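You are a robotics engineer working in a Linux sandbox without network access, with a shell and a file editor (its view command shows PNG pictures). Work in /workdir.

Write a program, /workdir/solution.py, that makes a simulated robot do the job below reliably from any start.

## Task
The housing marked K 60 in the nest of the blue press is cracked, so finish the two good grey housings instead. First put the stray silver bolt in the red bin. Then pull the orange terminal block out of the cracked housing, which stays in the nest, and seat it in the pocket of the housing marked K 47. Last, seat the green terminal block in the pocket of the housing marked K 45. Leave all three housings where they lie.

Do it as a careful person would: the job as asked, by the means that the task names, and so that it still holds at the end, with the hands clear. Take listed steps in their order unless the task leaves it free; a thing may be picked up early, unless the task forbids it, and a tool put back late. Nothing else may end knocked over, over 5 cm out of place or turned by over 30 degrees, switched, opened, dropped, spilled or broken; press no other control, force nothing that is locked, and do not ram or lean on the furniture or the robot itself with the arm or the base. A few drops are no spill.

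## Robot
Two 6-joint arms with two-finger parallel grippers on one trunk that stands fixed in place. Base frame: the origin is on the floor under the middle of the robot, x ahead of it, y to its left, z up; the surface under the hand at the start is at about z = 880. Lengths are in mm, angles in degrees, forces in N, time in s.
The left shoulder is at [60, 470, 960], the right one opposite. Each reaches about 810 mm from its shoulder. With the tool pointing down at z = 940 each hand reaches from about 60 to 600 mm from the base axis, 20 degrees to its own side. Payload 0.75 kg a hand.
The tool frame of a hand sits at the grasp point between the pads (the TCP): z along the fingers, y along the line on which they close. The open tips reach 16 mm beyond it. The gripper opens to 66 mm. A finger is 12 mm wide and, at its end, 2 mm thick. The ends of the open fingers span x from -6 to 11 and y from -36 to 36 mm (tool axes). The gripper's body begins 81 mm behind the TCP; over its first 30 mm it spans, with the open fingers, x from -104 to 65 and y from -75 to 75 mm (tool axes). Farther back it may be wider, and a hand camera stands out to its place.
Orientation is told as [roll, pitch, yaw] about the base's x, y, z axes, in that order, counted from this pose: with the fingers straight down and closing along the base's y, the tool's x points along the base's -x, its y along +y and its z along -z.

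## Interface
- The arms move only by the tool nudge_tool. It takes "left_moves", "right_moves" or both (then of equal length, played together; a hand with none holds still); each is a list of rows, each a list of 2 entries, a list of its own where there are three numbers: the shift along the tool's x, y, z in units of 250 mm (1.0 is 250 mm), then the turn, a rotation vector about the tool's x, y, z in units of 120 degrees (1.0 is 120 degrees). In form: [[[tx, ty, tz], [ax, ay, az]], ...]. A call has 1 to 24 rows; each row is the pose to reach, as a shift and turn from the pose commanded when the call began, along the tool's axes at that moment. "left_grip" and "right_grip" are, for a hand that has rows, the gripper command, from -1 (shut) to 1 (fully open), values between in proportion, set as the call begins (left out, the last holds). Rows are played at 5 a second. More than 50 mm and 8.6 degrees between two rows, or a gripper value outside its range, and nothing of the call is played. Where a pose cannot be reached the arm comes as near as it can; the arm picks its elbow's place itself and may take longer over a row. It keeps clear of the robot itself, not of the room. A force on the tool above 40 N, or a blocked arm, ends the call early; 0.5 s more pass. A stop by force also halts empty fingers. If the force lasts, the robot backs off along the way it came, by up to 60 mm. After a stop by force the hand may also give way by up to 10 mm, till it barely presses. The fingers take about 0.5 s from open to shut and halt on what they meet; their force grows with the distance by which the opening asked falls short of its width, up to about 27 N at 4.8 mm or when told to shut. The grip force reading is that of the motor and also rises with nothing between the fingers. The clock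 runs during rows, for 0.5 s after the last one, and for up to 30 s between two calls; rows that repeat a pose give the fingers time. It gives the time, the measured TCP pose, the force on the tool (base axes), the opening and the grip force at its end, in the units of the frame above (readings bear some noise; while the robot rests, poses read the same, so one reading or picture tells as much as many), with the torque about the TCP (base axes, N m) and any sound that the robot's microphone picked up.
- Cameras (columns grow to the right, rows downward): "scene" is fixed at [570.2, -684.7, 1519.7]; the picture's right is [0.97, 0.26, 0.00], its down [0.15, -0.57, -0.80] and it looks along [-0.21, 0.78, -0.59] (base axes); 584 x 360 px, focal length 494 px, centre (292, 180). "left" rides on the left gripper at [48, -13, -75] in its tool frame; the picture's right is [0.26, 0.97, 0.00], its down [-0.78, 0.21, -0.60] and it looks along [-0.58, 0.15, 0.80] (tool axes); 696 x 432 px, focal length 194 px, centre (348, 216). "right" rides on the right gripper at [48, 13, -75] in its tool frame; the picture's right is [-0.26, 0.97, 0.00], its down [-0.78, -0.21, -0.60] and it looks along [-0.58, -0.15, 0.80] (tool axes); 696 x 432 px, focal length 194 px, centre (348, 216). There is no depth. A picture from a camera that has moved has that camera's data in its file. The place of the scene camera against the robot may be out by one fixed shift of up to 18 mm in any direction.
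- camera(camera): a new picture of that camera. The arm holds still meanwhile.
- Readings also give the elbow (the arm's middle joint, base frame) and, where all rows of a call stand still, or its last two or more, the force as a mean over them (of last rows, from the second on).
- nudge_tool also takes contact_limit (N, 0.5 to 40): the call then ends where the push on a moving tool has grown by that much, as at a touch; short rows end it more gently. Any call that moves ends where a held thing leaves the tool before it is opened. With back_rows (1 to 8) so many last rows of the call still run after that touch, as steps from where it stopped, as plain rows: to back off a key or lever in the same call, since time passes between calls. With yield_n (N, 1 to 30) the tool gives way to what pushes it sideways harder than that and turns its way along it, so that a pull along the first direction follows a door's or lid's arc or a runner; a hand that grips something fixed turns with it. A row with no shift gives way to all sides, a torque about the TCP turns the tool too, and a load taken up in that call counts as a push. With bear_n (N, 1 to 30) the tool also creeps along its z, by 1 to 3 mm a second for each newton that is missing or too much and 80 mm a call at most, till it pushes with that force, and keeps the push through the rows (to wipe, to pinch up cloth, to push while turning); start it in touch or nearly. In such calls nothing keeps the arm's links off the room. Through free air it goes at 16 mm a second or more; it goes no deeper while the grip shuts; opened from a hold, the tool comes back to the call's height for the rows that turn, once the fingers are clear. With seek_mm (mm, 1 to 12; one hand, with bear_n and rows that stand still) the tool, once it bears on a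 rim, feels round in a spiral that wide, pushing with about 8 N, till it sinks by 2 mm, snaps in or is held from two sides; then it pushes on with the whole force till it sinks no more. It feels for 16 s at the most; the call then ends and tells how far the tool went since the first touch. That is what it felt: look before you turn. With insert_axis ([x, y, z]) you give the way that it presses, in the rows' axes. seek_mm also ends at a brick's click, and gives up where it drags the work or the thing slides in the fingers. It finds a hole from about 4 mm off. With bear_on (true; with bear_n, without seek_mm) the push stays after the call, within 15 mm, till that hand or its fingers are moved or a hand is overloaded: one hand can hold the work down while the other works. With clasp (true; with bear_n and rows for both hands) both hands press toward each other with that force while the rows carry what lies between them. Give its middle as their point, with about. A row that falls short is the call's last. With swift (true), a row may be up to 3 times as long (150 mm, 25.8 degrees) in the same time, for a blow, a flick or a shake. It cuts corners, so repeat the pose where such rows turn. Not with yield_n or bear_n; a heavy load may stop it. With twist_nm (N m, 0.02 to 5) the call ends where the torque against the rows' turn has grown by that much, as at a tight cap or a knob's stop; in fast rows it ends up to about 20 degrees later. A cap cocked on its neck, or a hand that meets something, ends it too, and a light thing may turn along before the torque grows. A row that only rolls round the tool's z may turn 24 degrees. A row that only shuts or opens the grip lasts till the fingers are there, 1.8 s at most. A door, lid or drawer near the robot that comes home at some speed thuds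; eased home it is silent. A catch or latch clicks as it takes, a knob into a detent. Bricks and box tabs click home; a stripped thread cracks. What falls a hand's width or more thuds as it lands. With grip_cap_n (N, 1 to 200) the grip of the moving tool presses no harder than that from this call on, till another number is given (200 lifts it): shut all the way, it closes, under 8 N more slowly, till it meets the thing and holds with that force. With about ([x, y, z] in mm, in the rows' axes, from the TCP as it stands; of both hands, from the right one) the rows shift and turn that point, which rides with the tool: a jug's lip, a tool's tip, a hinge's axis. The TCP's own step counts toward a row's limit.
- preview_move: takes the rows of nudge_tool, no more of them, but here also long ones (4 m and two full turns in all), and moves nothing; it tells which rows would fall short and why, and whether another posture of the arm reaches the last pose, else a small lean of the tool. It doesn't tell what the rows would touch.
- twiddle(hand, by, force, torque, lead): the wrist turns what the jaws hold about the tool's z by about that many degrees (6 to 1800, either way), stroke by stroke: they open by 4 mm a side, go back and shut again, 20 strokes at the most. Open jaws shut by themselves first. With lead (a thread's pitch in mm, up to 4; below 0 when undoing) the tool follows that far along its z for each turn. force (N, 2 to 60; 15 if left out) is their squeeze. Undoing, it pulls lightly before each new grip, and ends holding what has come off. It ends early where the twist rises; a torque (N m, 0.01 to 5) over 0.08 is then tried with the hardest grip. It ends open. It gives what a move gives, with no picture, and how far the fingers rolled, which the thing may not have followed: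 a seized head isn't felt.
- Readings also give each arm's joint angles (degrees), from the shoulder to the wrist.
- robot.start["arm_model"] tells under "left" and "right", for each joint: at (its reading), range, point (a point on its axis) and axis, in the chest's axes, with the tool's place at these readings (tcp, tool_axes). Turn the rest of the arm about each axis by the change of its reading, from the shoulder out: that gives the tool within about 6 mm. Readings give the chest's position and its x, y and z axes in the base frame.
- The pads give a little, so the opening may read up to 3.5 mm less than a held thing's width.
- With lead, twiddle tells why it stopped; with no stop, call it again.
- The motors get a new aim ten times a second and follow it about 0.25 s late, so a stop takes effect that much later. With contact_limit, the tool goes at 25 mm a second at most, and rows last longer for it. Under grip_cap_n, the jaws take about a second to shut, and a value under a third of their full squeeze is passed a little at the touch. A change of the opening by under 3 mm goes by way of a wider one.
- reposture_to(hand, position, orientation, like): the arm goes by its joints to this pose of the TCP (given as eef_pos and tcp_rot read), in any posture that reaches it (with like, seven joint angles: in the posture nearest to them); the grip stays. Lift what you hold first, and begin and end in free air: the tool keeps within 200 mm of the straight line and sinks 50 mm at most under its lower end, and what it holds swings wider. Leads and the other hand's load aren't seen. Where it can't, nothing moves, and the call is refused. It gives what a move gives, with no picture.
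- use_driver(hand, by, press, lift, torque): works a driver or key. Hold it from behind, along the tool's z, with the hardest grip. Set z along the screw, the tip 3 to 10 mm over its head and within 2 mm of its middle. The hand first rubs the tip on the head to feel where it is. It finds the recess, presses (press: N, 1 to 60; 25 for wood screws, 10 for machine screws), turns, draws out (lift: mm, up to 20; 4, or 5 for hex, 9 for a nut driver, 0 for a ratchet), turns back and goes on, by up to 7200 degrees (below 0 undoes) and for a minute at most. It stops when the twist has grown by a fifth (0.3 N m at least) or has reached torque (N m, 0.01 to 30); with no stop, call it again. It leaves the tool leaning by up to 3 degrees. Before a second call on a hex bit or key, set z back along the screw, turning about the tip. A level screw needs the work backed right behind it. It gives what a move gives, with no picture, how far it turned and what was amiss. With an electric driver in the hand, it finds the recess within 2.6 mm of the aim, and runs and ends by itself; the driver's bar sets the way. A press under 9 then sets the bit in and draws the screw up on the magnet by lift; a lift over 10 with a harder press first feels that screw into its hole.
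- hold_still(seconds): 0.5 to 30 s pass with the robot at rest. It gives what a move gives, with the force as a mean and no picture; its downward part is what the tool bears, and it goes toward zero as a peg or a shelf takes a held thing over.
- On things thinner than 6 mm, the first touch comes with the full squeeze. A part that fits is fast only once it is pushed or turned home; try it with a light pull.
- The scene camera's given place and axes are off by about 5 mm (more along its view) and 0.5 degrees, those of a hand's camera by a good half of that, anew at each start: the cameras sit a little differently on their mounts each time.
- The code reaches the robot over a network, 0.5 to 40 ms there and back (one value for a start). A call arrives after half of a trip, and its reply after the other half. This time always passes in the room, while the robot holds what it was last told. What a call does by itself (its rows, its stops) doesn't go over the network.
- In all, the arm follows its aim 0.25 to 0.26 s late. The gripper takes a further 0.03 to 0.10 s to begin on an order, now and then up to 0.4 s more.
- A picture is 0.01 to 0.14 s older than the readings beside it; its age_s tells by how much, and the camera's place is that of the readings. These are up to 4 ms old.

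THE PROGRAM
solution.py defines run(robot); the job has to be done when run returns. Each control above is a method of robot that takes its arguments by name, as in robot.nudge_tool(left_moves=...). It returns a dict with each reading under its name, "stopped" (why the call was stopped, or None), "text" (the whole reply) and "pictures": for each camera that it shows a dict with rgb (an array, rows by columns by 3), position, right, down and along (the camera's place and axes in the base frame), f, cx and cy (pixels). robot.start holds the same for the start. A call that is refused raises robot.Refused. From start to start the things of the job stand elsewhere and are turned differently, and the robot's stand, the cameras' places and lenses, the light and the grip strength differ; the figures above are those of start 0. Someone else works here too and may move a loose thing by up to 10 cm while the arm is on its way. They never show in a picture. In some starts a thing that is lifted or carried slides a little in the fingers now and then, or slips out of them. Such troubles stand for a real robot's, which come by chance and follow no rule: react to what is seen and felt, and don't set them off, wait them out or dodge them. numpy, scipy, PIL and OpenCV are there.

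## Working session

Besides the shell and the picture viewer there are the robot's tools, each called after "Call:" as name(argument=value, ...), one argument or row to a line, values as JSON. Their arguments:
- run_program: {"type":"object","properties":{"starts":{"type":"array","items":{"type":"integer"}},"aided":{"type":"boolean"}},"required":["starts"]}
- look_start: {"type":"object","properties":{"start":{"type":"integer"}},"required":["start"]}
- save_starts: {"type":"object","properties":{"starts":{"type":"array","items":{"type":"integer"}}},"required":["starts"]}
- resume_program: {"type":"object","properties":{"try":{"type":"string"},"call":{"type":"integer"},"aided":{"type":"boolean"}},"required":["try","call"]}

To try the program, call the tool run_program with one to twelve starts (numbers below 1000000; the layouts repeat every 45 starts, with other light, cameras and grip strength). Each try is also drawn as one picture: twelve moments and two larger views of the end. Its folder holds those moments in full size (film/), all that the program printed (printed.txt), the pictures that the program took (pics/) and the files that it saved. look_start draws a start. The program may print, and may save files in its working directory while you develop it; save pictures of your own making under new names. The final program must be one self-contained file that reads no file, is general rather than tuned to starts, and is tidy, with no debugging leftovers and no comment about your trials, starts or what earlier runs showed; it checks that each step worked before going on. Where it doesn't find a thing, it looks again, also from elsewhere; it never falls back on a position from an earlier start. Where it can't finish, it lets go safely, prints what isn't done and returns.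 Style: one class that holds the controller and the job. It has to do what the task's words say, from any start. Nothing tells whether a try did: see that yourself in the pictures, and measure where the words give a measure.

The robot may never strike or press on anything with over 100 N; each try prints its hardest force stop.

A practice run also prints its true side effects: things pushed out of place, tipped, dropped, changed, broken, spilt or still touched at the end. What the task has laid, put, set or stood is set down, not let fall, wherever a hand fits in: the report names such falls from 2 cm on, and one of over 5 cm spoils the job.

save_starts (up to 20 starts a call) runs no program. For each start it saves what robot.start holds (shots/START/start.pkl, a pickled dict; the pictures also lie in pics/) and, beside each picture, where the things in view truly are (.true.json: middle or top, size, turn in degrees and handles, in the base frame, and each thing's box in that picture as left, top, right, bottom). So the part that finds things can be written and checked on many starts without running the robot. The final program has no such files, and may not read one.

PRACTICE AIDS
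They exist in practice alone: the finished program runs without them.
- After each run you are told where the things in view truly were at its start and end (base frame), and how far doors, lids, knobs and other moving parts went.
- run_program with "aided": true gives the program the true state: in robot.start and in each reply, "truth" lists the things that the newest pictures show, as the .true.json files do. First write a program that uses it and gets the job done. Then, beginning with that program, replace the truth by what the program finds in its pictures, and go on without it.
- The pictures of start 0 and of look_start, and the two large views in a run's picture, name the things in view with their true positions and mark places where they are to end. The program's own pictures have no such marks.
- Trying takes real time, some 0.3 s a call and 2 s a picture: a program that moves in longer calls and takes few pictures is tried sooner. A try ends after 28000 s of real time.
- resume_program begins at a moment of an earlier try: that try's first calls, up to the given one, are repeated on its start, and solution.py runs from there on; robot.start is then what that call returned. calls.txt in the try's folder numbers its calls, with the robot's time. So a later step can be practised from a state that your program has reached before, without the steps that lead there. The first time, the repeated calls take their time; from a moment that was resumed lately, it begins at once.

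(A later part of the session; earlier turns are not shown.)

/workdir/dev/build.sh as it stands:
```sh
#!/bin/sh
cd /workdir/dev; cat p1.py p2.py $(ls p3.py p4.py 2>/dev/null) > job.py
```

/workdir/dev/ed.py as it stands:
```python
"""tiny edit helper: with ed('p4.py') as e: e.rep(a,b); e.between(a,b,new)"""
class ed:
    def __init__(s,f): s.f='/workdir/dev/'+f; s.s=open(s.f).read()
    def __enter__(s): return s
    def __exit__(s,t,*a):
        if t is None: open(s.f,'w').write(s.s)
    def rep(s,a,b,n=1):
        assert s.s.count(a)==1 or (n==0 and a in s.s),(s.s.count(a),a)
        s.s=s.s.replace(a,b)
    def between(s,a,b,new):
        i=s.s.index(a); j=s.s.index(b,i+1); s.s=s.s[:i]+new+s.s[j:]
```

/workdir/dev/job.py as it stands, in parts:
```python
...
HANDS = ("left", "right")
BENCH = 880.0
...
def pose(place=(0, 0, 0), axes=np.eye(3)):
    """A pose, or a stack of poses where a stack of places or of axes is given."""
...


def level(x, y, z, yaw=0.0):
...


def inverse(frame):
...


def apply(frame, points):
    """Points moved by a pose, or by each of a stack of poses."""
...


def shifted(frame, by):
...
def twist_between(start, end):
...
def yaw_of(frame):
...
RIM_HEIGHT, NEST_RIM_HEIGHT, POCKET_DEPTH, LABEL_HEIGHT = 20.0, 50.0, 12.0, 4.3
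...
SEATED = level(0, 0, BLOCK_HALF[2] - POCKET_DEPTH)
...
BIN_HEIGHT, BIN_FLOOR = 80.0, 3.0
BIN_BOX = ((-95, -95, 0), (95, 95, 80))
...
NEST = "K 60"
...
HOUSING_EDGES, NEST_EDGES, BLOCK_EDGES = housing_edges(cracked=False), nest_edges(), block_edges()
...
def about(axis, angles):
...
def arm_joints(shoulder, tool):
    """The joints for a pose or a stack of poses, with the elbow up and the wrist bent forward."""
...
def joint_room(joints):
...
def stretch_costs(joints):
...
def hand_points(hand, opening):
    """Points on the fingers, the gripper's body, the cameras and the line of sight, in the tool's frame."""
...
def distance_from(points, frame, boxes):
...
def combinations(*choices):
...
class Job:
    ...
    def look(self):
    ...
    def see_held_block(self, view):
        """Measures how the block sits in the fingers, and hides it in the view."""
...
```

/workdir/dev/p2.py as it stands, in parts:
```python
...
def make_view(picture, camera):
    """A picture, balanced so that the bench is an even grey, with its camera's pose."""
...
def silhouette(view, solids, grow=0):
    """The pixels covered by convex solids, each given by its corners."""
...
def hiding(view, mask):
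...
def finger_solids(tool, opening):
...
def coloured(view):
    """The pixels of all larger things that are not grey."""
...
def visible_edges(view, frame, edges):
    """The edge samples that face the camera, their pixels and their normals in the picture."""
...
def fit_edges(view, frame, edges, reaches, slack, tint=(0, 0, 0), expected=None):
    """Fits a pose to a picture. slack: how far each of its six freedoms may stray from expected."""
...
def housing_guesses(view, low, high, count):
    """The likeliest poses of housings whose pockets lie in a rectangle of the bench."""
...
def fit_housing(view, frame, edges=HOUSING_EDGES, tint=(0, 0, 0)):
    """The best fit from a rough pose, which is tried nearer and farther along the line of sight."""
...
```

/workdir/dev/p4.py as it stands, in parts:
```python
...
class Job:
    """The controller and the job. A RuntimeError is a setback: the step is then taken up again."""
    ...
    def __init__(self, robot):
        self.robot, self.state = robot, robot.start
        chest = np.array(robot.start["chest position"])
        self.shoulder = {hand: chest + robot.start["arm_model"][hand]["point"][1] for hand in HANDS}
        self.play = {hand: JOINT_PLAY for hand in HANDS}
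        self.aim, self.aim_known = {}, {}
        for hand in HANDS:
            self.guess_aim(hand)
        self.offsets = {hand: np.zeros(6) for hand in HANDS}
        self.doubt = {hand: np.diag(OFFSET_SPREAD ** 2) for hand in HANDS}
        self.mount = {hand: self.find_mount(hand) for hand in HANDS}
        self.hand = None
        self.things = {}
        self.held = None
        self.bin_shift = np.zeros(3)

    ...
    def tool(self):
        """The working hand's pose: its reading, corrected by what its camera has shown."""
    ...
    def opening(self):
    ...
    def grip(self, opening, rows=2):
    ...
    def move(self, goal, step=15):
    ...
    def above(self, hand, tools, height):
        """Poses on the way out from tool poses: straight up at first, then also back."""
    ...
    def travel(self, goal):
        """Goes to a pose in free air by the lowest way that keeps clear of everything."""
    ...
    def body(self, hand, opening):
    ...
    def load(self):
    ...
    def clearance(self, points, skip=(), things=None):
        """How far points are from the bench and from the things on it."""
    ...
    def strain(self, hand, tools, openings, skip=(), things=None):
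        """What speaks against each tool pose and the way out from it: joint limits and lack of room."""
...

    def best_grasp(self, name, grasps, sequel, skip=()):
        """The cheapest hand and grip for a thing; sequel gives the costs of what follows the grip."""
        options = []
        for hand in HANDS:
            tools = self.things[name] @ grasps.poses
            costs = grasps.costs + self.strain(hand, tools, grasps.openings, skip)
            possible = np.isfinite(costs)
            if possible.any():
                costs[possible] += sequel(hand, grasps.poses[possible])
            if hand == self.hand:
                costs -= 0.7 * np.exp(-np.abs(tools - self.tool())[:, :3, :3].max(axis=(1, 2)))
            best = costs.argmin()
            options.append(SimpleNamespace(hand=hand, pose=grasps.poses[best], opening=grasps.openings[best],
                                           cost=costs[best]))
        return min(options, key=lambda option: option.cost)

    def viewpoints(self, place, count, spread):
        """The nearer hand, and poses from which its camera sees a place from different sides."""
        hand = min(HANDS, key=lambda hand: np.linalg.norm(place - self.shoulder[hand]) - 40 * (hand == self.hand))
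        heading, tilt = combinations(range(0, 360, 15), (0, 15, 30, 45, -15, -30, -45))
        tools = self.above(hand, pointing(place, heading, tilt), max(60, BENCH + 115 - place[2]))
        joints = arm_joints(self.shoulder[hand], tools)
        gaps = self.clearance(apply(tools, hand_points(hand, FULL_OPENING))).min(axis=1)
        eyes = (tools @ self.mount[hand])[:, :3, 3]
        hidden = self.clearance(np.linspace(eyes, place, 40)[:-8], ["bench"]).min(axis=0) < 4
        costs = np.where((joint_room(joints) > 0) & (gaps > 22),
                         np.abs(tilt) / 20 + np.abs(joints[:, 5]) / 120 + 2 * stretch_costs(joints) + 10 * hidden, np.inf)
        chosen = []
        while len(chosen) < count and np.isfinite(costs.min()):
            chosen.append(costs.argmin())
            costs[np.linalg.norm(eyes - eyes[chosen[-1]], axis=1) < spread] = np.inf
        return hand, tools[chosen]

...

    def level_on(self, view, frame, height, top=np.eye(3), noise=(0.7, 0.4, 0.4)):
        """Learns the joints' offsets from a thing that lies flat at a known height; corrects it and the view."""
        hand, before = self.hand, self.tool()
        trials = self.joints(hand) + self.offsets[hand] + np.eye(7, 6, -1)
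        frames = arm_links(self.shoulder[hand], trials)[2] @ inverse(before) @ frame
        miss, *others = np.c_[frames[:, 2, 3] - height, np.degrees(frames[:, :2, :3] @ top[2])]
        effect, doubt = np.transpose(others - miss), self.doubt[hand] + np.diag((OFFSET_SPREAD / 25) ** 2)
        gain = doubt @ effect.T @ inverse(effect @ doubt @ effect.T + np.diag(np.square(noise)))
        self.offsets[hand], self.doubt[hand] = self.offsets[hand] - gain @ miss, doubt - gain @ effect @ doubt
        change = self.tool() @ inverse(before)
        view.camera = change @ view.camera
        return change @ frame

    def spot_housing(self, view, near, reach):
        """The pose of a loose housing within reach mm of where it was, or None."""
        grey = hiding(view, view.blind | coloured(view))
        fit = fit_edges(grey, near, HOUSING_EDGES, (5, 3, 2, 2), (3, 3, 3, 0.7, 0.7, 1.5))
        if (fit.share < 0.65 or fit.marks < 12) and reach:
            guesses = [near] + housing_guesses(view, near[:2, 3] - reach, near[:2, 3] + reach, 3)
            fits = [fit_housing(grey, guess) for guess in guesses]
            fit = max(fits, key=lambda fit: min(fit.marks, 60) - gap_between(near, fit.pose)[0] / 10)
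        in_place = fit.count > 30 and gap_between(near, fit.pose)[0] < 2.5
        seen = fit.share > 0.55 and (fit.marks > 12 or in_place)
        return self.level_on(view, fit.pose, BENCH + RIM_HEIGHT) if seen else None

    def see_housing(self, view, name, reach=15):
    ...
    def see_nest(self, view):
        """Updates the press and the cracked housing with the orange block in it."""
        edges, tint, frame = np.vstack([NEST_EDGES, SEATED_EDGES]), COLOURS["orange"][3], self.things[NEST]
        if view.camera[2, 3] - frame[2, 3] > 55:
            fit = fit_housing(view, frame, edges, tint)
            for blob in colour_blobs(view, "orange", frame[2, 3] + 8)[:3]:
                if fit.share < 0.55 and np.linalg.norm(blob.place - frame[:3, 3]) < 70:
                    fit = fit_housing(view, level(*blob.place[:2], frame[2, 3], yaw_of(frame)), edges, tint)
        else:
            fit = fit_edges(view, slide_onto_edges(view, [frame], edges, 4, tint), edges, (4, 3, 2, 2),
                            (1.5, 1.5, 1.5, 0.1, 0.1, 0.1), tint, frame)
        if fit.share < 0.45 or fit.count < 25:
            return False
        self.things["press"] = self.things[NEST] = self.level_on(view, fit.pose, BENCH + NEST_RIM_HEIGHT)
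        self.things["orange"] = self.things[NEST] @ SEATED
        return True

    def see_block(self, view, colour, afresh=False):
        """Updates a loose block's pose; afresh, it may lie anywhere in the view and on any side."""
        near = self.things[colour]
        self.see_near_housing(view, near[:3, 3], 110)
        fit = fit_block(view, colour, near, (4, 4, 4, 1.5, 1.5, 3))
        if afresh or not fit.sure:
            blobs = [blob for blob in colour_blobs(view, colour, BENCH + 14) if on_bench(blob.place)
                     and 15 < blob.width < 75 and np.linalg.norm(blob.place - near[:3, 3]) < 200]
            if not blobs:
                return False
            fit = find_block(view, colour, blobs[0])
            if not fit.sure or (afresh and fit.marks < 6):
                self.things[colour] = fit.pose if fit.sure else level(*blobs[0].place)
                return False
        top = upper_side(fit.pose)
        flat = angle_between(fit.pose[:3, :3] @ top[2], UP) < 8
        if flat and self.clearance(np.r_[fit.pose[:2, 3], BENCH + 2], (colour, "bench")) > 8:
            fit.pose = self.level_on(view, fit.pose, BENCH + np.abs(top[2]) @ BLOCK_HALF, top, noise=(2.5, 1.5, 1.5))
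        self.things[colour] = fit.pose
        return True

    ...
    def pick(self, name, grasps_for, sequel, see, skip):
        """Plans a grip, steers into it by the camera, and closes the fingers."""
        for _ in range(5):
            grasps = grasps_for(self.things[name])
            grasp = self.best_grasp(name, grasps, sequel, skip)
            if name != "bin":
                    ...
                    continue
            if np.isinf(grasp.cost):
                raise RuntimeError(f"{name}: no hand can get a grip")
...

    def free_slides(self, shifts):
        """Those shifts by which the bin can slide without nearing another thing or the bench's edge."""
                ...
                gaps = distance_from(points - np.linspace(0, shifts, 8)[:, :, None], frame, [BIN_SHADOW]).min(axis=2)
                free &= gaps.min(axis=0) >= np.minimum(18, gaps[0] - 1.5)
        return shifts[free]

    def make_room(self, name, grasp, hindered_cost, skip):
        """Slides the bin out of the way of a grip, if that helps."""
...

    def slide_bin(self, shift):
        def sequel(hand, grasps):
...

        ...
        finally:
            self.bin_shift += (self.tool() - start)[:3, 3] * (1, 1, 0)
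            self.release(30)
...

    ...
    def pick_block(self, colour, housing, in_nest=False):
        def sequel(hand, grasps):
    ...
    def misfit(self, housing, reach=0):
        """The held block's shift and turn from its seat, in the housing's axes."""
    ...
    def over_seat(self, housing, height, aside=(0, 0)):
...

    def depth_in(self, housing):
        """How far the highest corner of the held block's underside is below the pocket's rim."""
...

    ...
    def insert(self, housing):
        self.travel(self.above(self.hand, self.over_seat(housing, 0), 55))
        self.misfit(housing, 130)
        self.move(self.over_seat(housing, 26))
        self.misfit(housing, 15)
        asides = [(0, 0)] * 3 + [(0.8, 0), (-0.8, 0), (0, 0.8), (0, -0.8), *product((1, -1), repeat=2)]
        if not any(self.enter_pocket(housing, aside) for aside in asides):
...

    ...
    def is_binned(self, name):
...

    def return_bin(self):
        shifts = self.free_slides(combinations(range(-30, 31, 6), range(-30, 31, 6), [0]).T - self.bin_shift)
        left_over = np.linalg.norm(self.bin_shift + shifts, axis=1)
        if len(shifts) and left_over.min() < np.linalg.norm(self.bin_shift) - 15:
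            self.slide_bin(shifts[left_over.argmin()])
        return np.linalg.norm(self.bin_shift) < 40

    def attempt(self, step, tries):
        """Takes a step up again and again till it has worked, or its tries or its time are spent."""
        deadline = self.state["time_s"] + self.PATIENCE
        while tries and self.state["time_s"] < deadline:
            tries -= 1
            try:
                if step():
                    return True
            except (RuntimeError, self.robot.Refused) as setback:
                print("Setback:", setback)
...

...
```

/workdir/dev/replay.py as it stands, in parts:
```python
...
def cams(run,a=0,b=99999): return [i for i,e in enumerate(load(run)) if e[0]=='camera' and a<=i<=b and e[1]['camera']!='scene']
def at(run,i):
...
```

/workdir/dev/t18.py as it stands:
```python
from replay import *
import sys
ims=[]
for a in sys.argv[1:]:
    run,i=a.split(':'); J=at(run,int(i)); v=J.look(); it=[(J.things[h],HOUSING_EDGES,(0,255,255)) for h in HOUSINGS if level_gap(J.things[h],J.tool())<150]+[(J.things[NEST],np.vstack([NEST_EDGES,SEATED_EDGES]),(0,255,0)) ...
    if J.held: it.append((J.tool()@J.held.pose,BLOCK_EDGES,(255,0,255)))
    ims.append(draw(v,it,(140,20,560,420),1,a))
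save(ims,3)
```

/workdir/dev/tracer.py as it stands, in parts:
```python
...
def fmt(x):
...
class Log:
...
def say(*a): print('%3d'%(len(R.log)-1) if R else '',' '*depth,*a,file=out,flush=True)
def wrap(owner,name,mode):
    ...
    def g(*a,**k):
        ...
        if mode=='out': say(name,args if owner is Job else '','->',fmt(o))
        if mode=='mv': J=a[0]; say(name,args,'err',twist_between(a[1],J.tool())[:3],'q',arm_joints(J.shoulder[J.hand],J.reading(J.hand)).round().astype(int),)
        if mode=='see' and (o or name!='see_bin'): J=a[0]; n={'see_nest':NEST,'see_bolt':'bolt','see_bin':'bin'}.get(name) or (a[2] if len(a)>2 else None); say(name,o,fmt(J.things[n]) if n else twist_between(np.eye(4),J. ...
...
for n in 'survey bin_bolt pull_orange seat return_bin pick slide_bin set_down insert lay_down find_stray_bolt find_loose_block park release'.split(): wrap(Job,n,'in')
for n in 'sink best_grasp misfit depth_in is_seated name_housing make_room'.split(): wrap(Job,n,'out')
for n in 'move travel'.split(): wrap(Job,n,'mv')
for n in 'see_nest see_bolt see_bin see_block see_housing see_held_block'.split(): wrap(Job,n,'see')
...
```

```bash
cd /workdir; dev/sm 021_start0 | grep -v "no hand can\|pick green" | head -40; dev/sm 021_start6 | grep -A3 XX | head -14;  grep -B2 "XX" runs/021_start26/trace.txt runs/021_start4/trace.txt -h | sed 's/  */ /g' | cut -c1-120
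```

```text
 1 TRUE bolt [ 411 -170 888 -155 60]
 1 TRUE terminal block [621 72 893 -59 0]
 1 TRUE switch housing [ 430 -231 892 -90 0]
 18 > pick bolt (bolt) t=43
 18 > slide_bin [ 0. 65. 0.] t=43
 18 > pick bin () t=43
 34 TRUE red reject bin [468 12 920 -95 0]
 34 > slide_bin [-11.6 43.5 0. ] t=63
 34 > pick bin () t=63
 37 TRUE red reject bin [382 -34 920 -95 0]
 37 XX pick bin: not where it was
 46 > pick bolt (bolt) t=84
 46 > slide_bin [ 0. 45. 0.] t=84
 46 > pick bin () t=84
 62 TRUE red reject bin [382 9 920 -95 0]
 64 > slide_bin [45. 0. 0.] t=107
 64 > pick bin () t=107
 82 TRUE red reject bin [427 12 920 -95 0]
 85 XX pick bolt: not where it was
 94 > pick bolt (bolt) t=149
 94 > slide_bin [ 43.5 -11.6 0. ] t=149
 94 > pick bin () t=149
114 TRUE red reject bin [470 1 920 -95 0]
114 > slide_bin [-11.6 43.5 0. ] t=172
114 > pick bin () t=172
132 TRUE red reject bin [459 44 920 -95 0]
149 XX bin_bolt bolt: slipped out of the fingers
150 !! nudge_tool ['stopped in row 1 (right hand): the held thing left the tool; the comma
151 XX travel stopped in row 1 (right hand): the held thing left the tool; the commanded p
155 TRUE bolt [ 339 -158 886 -34 119]
160 > pick bolt (bolt) t=228
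187 TRUE bolt [456 55 890 91 119]
187 > pull_orange t=271
191 > pick orange (orange,K 60) t=279
191 > slide_bin [ 0. 65. 0.] t=279
191 > pick bin () t=279
213 TRUE bolt [457 118 890 91 119]
213 TRUE red reject bin [459 107 920 -95 0]
213 > slide_bin [11.6 43.5 0. ] t=313
213 > pick bin () t=313
 36 XX pick bolt: the fingers closed on nothing
 45 > pick bolt (bolt) t=86
 73 TRUE bolt [ 437 -33 893 -160 0]
 73 > pull_orange t=126
--
122 XX travel orange: slipped out of the fingers
126 TRUE terminal block [ 483 -333 898 117 90]
156 > pick orange (orange) t=281
170 > set_down [ 60. -470.1 960.2] t=295
 97 see_held_block True [ -2.3 0.1 21.6 100.4 100.7 40.8] [0.80 89 22]
 97 see_housing False <413 -310 900.0 y-91 t0> [0.12 22 -11]
 97 XX misfit K 47: block and pocket are not both in sight
--
100 see_held_block True [ -2.2 0.1 21.7 100.4 100.8 41. ] [0.77 86 20]
100 see_housing True <399 -327 901.7 y-87 t5> [0.29 20 0]
100 XX misfit K 47: the pocket has moved, or the block has turned in the fingers
--
152 find_block -> {pose=<592 144 888.7 y2 t102> share=0.72 count=29 marks=0.00 cover=0.96 score=1.68 sure=True}
152 see_block True <592 144 888.7 y2 t102> [0.68 27 0]
152 XX pick green: not where it was
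```

```bash
cd /workdir/dev; ./tr 021_start26 92 110 | grep -v see_held | cut -c1-110; python3 t18.py 021_start26:95 021_start26:97 021_start26:100
```

```text
 92 move <641 -129 966.2 y-1 t135> 4 err [-0.6 0.9 -2.8] q [ 38 57 37 -33 52 -129]
 94 > seat orange K 47 t=136
 94 > insert K 47 t=136
 96 travel <382 -311 972.9 y-1 t135> err [1. 0.4 0.2] q [ 41 -4 124 -53 33 -100]
 97 see_housing False <413 -310 900.0 y-91 t0> [0.12 22 -11]
 97 XX misfit K 47: block and pocket are not both in sight
 98 > seat orange K 47 t=146
 98 > insert K 47 t=146
 99 travel <382 -311 972.8 y-1 t135> err [ 0.5 -0.4 0.1] q [ 41 -4 124 -52 34 -101]
100 XX misfit K 47: the pocket has moved, or the block has turned in the fingers
101 > seat orange K 47 t=149
101 > insert K 47 t=149
102 travel <371 -331 975.1 y-0 t138> err [ 0.2 0.2 -1.3] q [ 35 -8 124 -36 28 -121]
103 misfit K 47 130 -> [ -3.2 -23.2 54.3 2.6 -2.4 1.6]
104 move <396 -334 945.2 y-1 t140> err [-0.1 -0.6 -0.8] q [ 31 0 122 -34 22 -121]
105 misfit K 47 15 -> [ 6.1 2. 36.2 -6.5 2.6 2.1]
106 move <396 -325 928.2 y-1 t133> 6 err [0.3 0. 1.1] q [ 37 4 127 -71 24 -80]
107 see_housing False <410 -324 894.8 y-89 t2> [0.61 48 8]
107 misfit K 47 -> [-0. 0.2 17.1 -0.6 -0.3 0.2]
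109 see_housing False <410 -324 894.8 y-89 t2> [0.53 49 13]
109 misfit K 47 -> [-2.3 3. 16.3 1.1 -0.3 0.6]
109 depth_in K 47 -> -4.64
110 move <396 -325 927.9 y-1 t133> 6 err [0.3 1.2 0.8] q [ 37 4 128 -75 23 -76]Traceback (most recent call last):
  File "/workdir/dev/t18.py", line 5, in <module>
    run,i=a.split(':'); J=at(run,int(i)); v=J.look(); it=[(J.things[h],HOUSING_EDGES,(0,255,255)) for h in HOUSINGS if level_gap(J.things[h],J.tool())<150]+[(J.things[NEST],np.vstack([NEST_EDGES,SEATED_EDGES]),(0,255,0))]
                          ~~^^^^^^^^^^^^
  File "/workdir/dev/replay.py", line 15, in at
    log=load(run); J=Job.__new__(Job); vars(J).update(pickle.loads(log[i][2]['snap'])); J.robot=Fake(log[i][2]); J.robot.start=log[0][2]; k=i
                                                                   ~~~~~~~~~^^^^^^^^
KeyError: 'snap'
```

View /workdir/view/a.png

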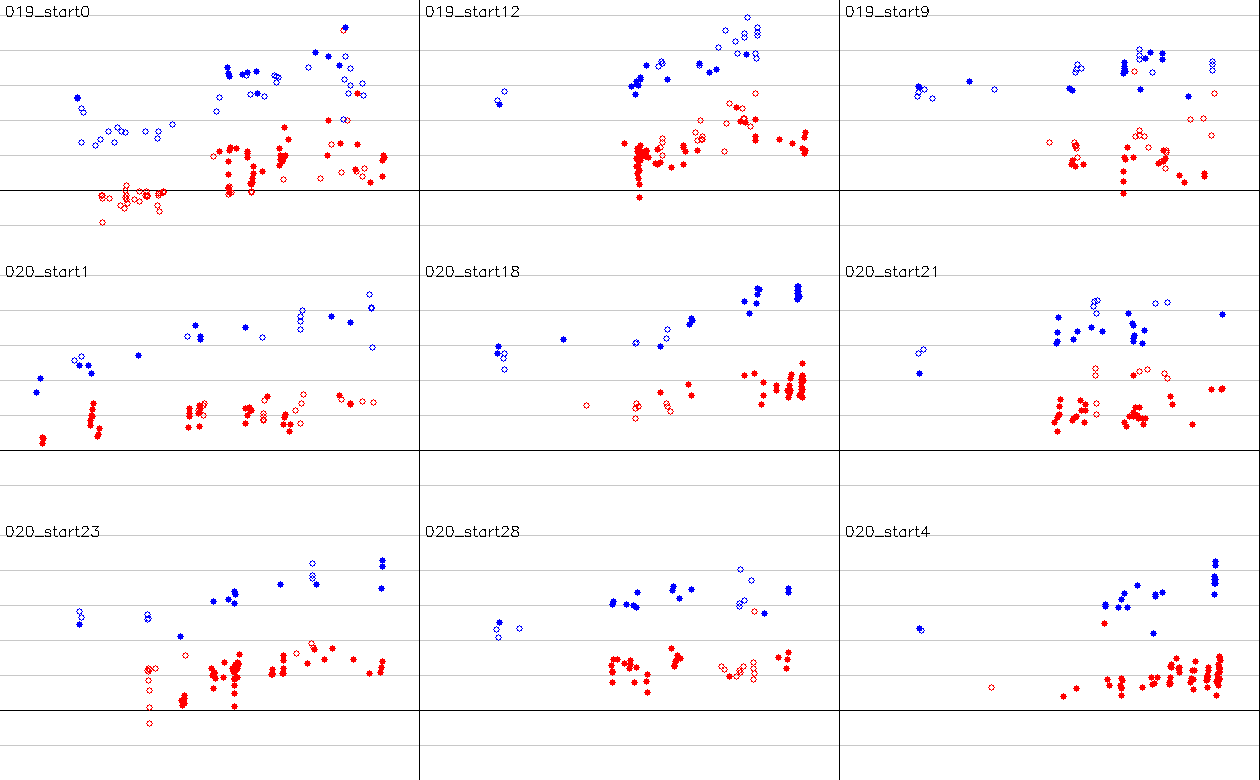

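```bash
cd /workdir/dev; python3 t18.py 021_start26:97 021_start26:105 021_start26:109; ./tr 021_start26 110 150 | grep "misfit\|depth" | sed 's/misfit K 4. //' | cut -c1-36 | paste -sd' '; python3 - <<'EOF'
from replay import *
for i in (12,18,60,84,93,97,103,105,107,113,125):
    c=cams('021_start26',i)[0]; J=at('021_start26',c); print(c,J.hand,J.offsets['right'],np.sqrt(np.diag(J.doubt['right'])),J.things.get('K 47',pose())[:3,3])
J=at('021_start26',97); v=J.look(); J.see_held_block(v); near=J.things['K 47']; g=hiding(v,v.blind|coloured(v))
for f in [fit_edges(g,near,HOUSING_EDGES,(5,3,2,2),(3,3,3,.7,.7,1.5))]+[fit_housing(g,x) for x in [near]+housing_guesses(v,near[:2,3]-130,near[:2,3]+130,3)]: print('%.2f %d %d'%(f.share,f.count,f.marks),twist_between(near,f.pose))
EOF
```

```text
111 -> [-1.3 0.3 16.9 -0.1 -0.2 0.3] 113 -> [-0.6 -0.2 16.4 -0.5 0. 0.6] 115 -> [ 0.5 -1.7 5.1 0.6 2.4 -0.6] 115 depth_in K 47 -> 6.03 117 -> [-0.5 0.2 2.8 1.3 1.5 0.1] 117 depth_in K 47 -> 8.44 120 -> [-0.9 0.5 0.9 0.3 0.2 0.5]
12 right [-0.    0.03  0.12 -0.8   0.55  0.01] [1.   0.89 1.19 0.4  0.5  2.5 ] [ 418.13 -311.1   900.05]
19 right [-0.04  0.02  0.18 -0.73  0.8   0.2 ] [1.   0.89 1.19 0.22 0.37 2.49] [ 415.51 -311.68  899.83]
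62 right [-0.05 -0.17  0.45 -0.47  0.86  0.78] [1.01 0.64 0.97 0.2  0.36 2.32] [ 412.88 -310.48  900.02]
84 right [-0.04  0.13 -0.04 -0.56  0.97  0.91] [1.01 0.51 0.84 0.22 0.32 0.58] [ 412.88 -310.48  900.02]
93 right [-0.05  0.13 -0.02 -0.61  1.04  0.61] [1.01 0.43 0.76 0.27 0.37 0.46] [ 412.88 -310.48  900.02]
97 right [-0.05  0.13 -0.02 -0.61  1.04  0.61] [1.01 0.43 0.76 0.27 0.37 0.46] [ 412.88 -310.48  900.02]
103 right [-0.71 -1.53  3.3  -1.53  0.39  0.55] [0.99 0.22 0.3  0.27 0.28 0.44] [ 399.4  -326.83  901.68]
105 right [-1.3  -1.47  3.29 -2.69  0.   -0.61] [0.95 0.21 0.25 0.28 0.29 0.42] [ 405.   -330.29  900.39]
107 right [-1.32 -1.48  2.38 -2.38  0.23 -1.29] [0.95 0.21 0.24 0.29 0.29 0.43] [ 410.41 -323.95  894.76]
113 right [-1.32 -1.48  2.38 -2.38  0.23 -1.29] [0.95 0.21 0.24 0.29 0.29 0.43] [ 410.41 -323.95  894.76]
126 right [-1.12 -1.65  2.23 -1.81  0.05 -0.3 ] [0.93 0.23 0.25 0.31 0.27 0.4 ] [ 413.34 -321.43  900.18]
0.51 23 2 [ 3.03  2.98 -0.31  0.27  0.16 -1.35]
0.76 34 11 [ 4.57  2.41 -1.19  1.9   1.89 -0.37]
0.12 23 -11 [ 19.87 -87.42  -1.61   1.51  -0.72 -89.05]
```

View /workdir/view/a.png

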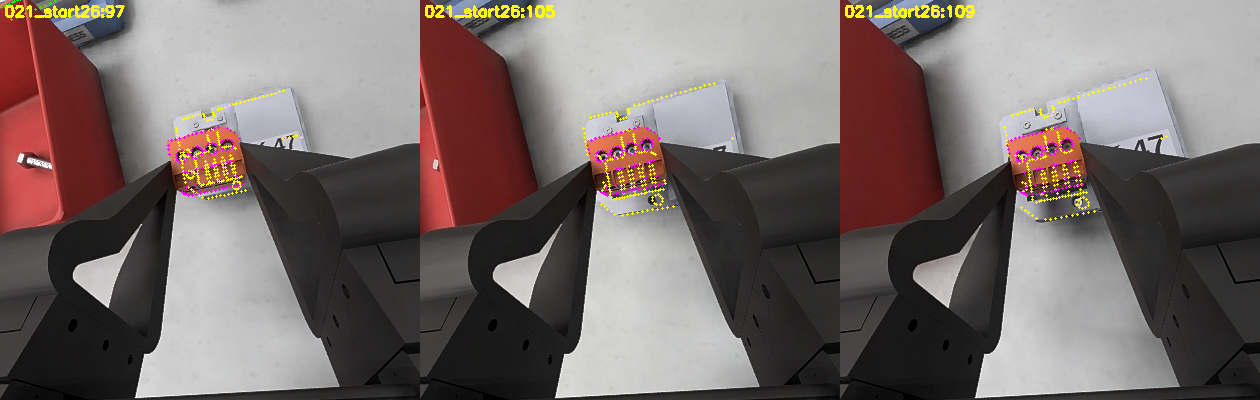

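```bash
cd /workdir/dev; python3 - <<'EOF'
from ed import ed
with ed('p4.py') as e:
    e.rep('''        grey = hiding(view, view.blind | coloured(view))
        fit = fit_edges(grey, near, HOUSING_EDGES, (5, 3, 2, 2), (3, 3, 3, 0.7, 0.7, 1.5))
''','''        grey, flat = hiding(view, view.blind | coloured(view)), level(*near[:2, 3], BENCH + RIM_HEIGHT, yaw_of(near))
        fit = fit_edges(grey, near, HOUSING_EDGES, (5, 3, 2, 2), (3, 3, 1.2, 0.3, 0.3, 1), expected=flat)
''')
    e.rep('''        seen = fit.share > 0.55 and (fit.marks > 12 or in_place)
        return self.level_on(view, fit.pose, BENCH + RIM_HEIGHT) if seen else None
''','''        if fit.share > 0.55 and (fit.marks > 12 or in_place):
            return self.level_on(view, fit.pose, BENCH + RIM_HEIGHT, max(1, 120 / fit.count) ** 2)
        return None
''')
    e.rep('def level_on(self, view, frame, height, top=np.eye(3), noise=(0.7, 0.4, 0.4)):','def level_on(self, view, frame, height, noise, top=np.eye(3)):')
    e.rep('np.diag(np.square(noise))','np.diag((0.5, 0.16, 0.16)) * noise ** 2')
    e.rep('BLOCK_HALF, top, noise=(2.5, 1.5, 1.5))','BLOCK_HALF, 3.7, top)')
    e.rep('''        self.things["press"] = self.things[NEST] = self.level_on(view, fit.pose, BENCH + NEST_RIM_HEIGHT)
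        self.things["orange"] = self.things[NEST] @ SEATED
''','''        frame = self.level_on(view, fit.pose, BENCH + NEST_RIM_HEIGHT, max(1, 120 / fit.count))
        self.things.update({"press": frame, NEST: frame, "orange": frame @ SEATED})
''')
    e.rep('if not fit.sure or (afresh and fit.marks < 6):','if not fit.sure or fit.marks < 6:')
    e.rep('''        self.travel(self.above(self.hand, self.over_seat(housing, 0), 55))
        self.misfit(housing, 130)
        self.move(self.over_seat(housing, 26))
        self.misfit(housing, 15)
''','''        self.travel(self.sighting_pose(housing))
        self.misfit(housing, 130)
        self.travel(self.over_seat(housing, 28))
        self.misfit(housing)
''')
    e.rep('''    def depth_in(''','''    def sighting_pose(self, housing):
        """A pose over a housing from which the fingers and the held block hide little of it."""
        hand, shifts = self.hand, combinations(*[(0, 20, -20, 40, -40, 60, -60)] * 2, [0]).T
        tools = shifted(self.above(hand, self.over_seat(housing, 0), 55), shifts)
        view = make_view(self.robot.start["pictures"][hand], self.mount[hand])
        view.blind = silhouette(view, finger_solids(pose(), self.opening()) + [self.load()], 6)
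        shown = [len(visible_edges(view, frame, HOUSING_EDGES)[0]) for frame in inverse(tools) @ self.things[housing]]
        gaps = self.clearance(apply(tools, self.body(hand, self.opening()))).min(axis=1)
        joints = arm_joints(self.shoulder[hand], tools)
        merits = np.minimum(shown, 200) - np.linalg.norm(shifts, axis=1) - 30 * stretch_costs(joints)
        return tools[np.where((joint_room(joints) > 0) & (gaps >= min(20, gaps[0])), merits, -np.inf).argmax()]

    def depth_in(''')
    e.between('    def best_grasp(','    def viewpoints(','''    def ranked_grasps(self, name, grasps, sequel, skip):
        """Hands and grips for a thing, cheapest first; sequel gives the costs of what follows the grip."""
        options = []
        for hand in HANDS:
            tools = self.things[name] @ grasps.poses
            costs = grasps.costs + self.strain(hand, tools, grasps.openings, skip)
            possible = np.isfinite(costs)
            if possible.any():
                costs[possible] += sequel(hand, grasps.poses[possible])
            if hand == self.hand:
                costs -= 0.7 * np.exp(-np.abs(tools - self.tool())[:, :3, :3].max(axis=(1, 2)))
            options += [SimpleNamespace(hand=hand, pose=grasps.poses[i], opening=grasps.openings[i], cost=costs[i])
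                        for i in np.argsort(costs)[:25]]
        return sorted(options, key=lambda option: option.cost)

''')
    e.between('''            grasp = self.best_grasp(name, grasps, sequel, skip)''','''            if np.isinf(grasp.cost):''','''            grasp = self.ranked_grasps(name, grasps, sequel, skip)[0]
            if name != "bin" and self.make_room(name, self.ranked_grasps(name, grasps, sequel, (*skip, "bin")), grasp):
                continue
''')
    e.rep('def free_slides(self, shifts):','def free_slides(self, shifts, margin):')
    e.rep('np.minimum(18, gaps[0] - 1.5)','np.minimum(margin, gaps[0] - 1.5)')
    e.between('    def make_room(','    def slide_bin(','''    def crowding(self, name, grasp, shifts):
        """How much the bin would be in the way of a grip after each of several shifts."""
        way = np.array([self.above(grasp.hand, self.things[name] @ grasp.pose, height) for height in (0, 25, 55)])
        points = apply(way, hand_points(grasp.hand, grasp.opening)).reshape(-1, 3)
        points = points[points[:, 2] < BENCH + BIN_HEIGHT + 25]
        gaps = distance_from(points - shifts[:, None], self.things["bin"], [BIN_BOX]).min(axis=1)
        return np.where(gaps > 3, (np.maximum(24 - gaps, 0) / 7) ** 2, np.inf)

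    def make_room(self, name, grasps, hindered):
        """Slides the bin out of the way of one of some grips, if that is much better than the hindered grip."""
        present = hindered.cost + self.crowding(name, hindered, np.zeros((1, 3)))[0] / 2
        if present < grasps[0].cost + 4 or self.is_binned(name):
            return False
        heading, distance = combinations(range(0, 360, 15), (25, 45, 65, 90, 120))
        shifts = self.free_slides(about("z", heading)[:, :, 0] * distance[:, None], 18)
        costs = np.min([grasp.cost + self.crowding(name, grasp, shifts) for grasp in grasps], axis=0)
        costs += np.linalg.norm([shifts, self.bin_trail[-1] + shifts], axis=2).sum(axis=0) / 150
        helps = costs.min(initial=np.inf) + 3 < present
        if helps:
            self.slide_bin(shifts[costs.argmin()])
        return helps

''')
    e.rep('self.bin_shift = np.zeros(3)','self.bin_trail = [np.zeros(3)]')
    e.rep('self.bin_shift += (self.tool() - start)[:3, 3] * (1, 1, 0)','self.bin_trail.append(self.bin_trail[-1] + (self.tool() - start)[:3, 3] * (1, 1, 0))')
    e.between('    def return_bin(','    def attempt(','''    def return_bin(self):
        """Slides the bin back to its place, or else to the earliest stop on its trail that it can get to."""
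        errors = combinations(range(-24, 25, 6), range(-24, 25, 6), [0]).T
        for stop, place in enumerate(self.bin_trail):
            back = place - self.bin_trail[-1]
            if np.linalg.norm(back) < 20:
                break
            shifts = self.free_slides(back + errors, 8)
            misses = np.linalg.norm(shifts - back, axis=1)
            if misses.min(initial=np.inf) < np.linalg.norm(back) - 15:
                self.slide_bin(shifts[misses.argmin()])
                del self.bin_trail[max(stop, 1):-1]
                break
        return np.linalg.norm(self.bin_trail[-1]) < 40

''')
with ed('tracer.py') as e:
    e.rep("'sink best_grasp misfit","'sink misfit")
    e.rep("        if mode=='mv'","        if mode=='first': say(name,a[4],fmt(o[0]))\n        if mode=='mv'")
    e.rep("for n in 'move travel'","wrap(Job,'ranked_grasps','first')\nfor n in 'move travel'")
    e.rep(" make_room'","'")
EOF
grep -n "bin_shift\|best_grasp" p4.py; sh build.sh; cat > t25.py <<'EOF'
from replay import *
import time
class Done(Exception): pass
def sl(s,shift):
    print('  slide',shift); s.things['bin']=shifted(s.things['bin'],shift); s.bin_trail.append(s.bin_trail[-1]+shift)
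def ww(s,h): raise Done
Job.slide_bin=sl; Job.work_with=ww
mr=Job.make_room
def m(s,n,g,h): print('  ',n,'free %.1f hindered %.1f crowd %.1f'%(g[0].cost,h.cost,s.crowding(n,h,np.zeros((1,3)))[0]),end=''); return mr(s,n,g,h)
Job.make_room=m
for run in ('021_start0','021_start6','021_start26','021_start15'):
    i=[c for c in cams(run) if 'bolt' in at(run,c).things][0]; J=at(run,i); J.bin_trail=[np.zeros(3)]; print(run); t=time.time()
    for f in (lambda:J.pick('bolt',bolt_grasps,lambda h,g:0,None,('bolt',)),lambda:J.things.pop('bolt'),lambda:J.pick_block('orange','K 47',True),lambda:J.return_bin() or J.return_bin()):
        try: f()
        except Done: print()
    print('  %.1fs'%(time.time()-t))
J=at('021_start26',97); print(J.sighting_pose('K 47')[:3,3]-J.tool()[:3,3])
EOF
python3 t25.py
```

```text
021_start0
   bolt free 8.6 hindered inf crowd inf  slide [  0. 120.   0.]
   bolt free 8.6 hindered 8.6 crowd 0.0
   orange free 8.2 hindered inf crowd 0.0  slide [23.29 86.93  0.  ]
   orange free 8.2 hindered 8.2 crowd 0.0
  slide [ -23.29 -206.93    0.  ]
  1.3s
021_start6
   bolt free 4.0 hindered 16.0 crowd inf  slide [-60.   103.92   0.  ]
   bolt free 4.0 hindered 4.4 crowd 2.1
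   orange free 8.0 hindered 8.0 crowd 0.0
  slide [  60.   -103.92    0.  ]
  1.1s
021_start26
   bolt free -0.3 hindered 3.3 crowd 6.9  slide [11.65 43.47  0.  ]
   bolt free -0.3 hindered -0.2 crowd 0.0
   orange free 0.7 hindered 5.3 crowd inf  slide [-63.64 -63.64   0.  ]
   orange free 5.0 hindered 5.0 crowd 0.0
  slide [51.99 20.17  0.  ]
  1.7s
021_start15
   bolt free -0.2 hindered 1.6 crowd 3.7
   orange free 1.6 hindered 6.3 crowd 2.2  slide [-86.93 -23.29   0.  ]
   orange free 5.8 hindered 5.8 crowd 0.0
  slide [86.93 23.29  0.  ]
  0.7s
[-40.98  19.62  -0.19]
```

```bash
cd /workdir; ls dev runs | head -150; wc -l dev/p?.py dev/job.py
```

```text
dev:
__pycache__
ba.py
ba_b.pkl
ba_b.py
ba_b2.pkl
ba_b2.py
ba_f.py
ba_h.pkl
ba_h.py
ba_h2.pkl
ba_h2.py
base.py
build.sh
crop.py
ed.py
exp_trim.py
harness.py
job.py
job_v1.py
lag.pkl
p1.py
p2.py
p3.py
p4.py
p4_v1.bak
plot.py
replay.py
resume.txt
sheet.py
sm
t1.py
t10.py
t11.py
t12.py
t13.py
t14.py
t15.py
t16.py
t17.py
t18.py
t19.py
t2.py
t20.py
t21.py
t22.py
t23.py
t24.py
t25.py
t3.py
t4.py
t5.py
t6.py
t7.py
t8.py
t9.py
t_scene.py
tr
tracer.py
vis.py
wrapper.py

runs:
003_start3
004_start3
005_start26
006_start1
007_start8
008_start17
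009_start17
010_start3
011_start0
011_start11
011_start12
011_start15
011_start21
011_start23
011_start26
011_start6
012_start8
013_start8
014_start8
015_start8
016_start8
017_start8
018_start3
019_start0
019_start12
019_start21
019_start9
020_start1
020_start18
020_start21
020_start23
020_start28
020_start4
021_start0
021_start11
021_start15
021_start18
021_start26
021_start4
021_start6
   264 dev/p1.py
   522 dev/p2.py
   163 dev/p3.py
   837 dev/p4.py
  1786 dev/job.py
  3572 total
```

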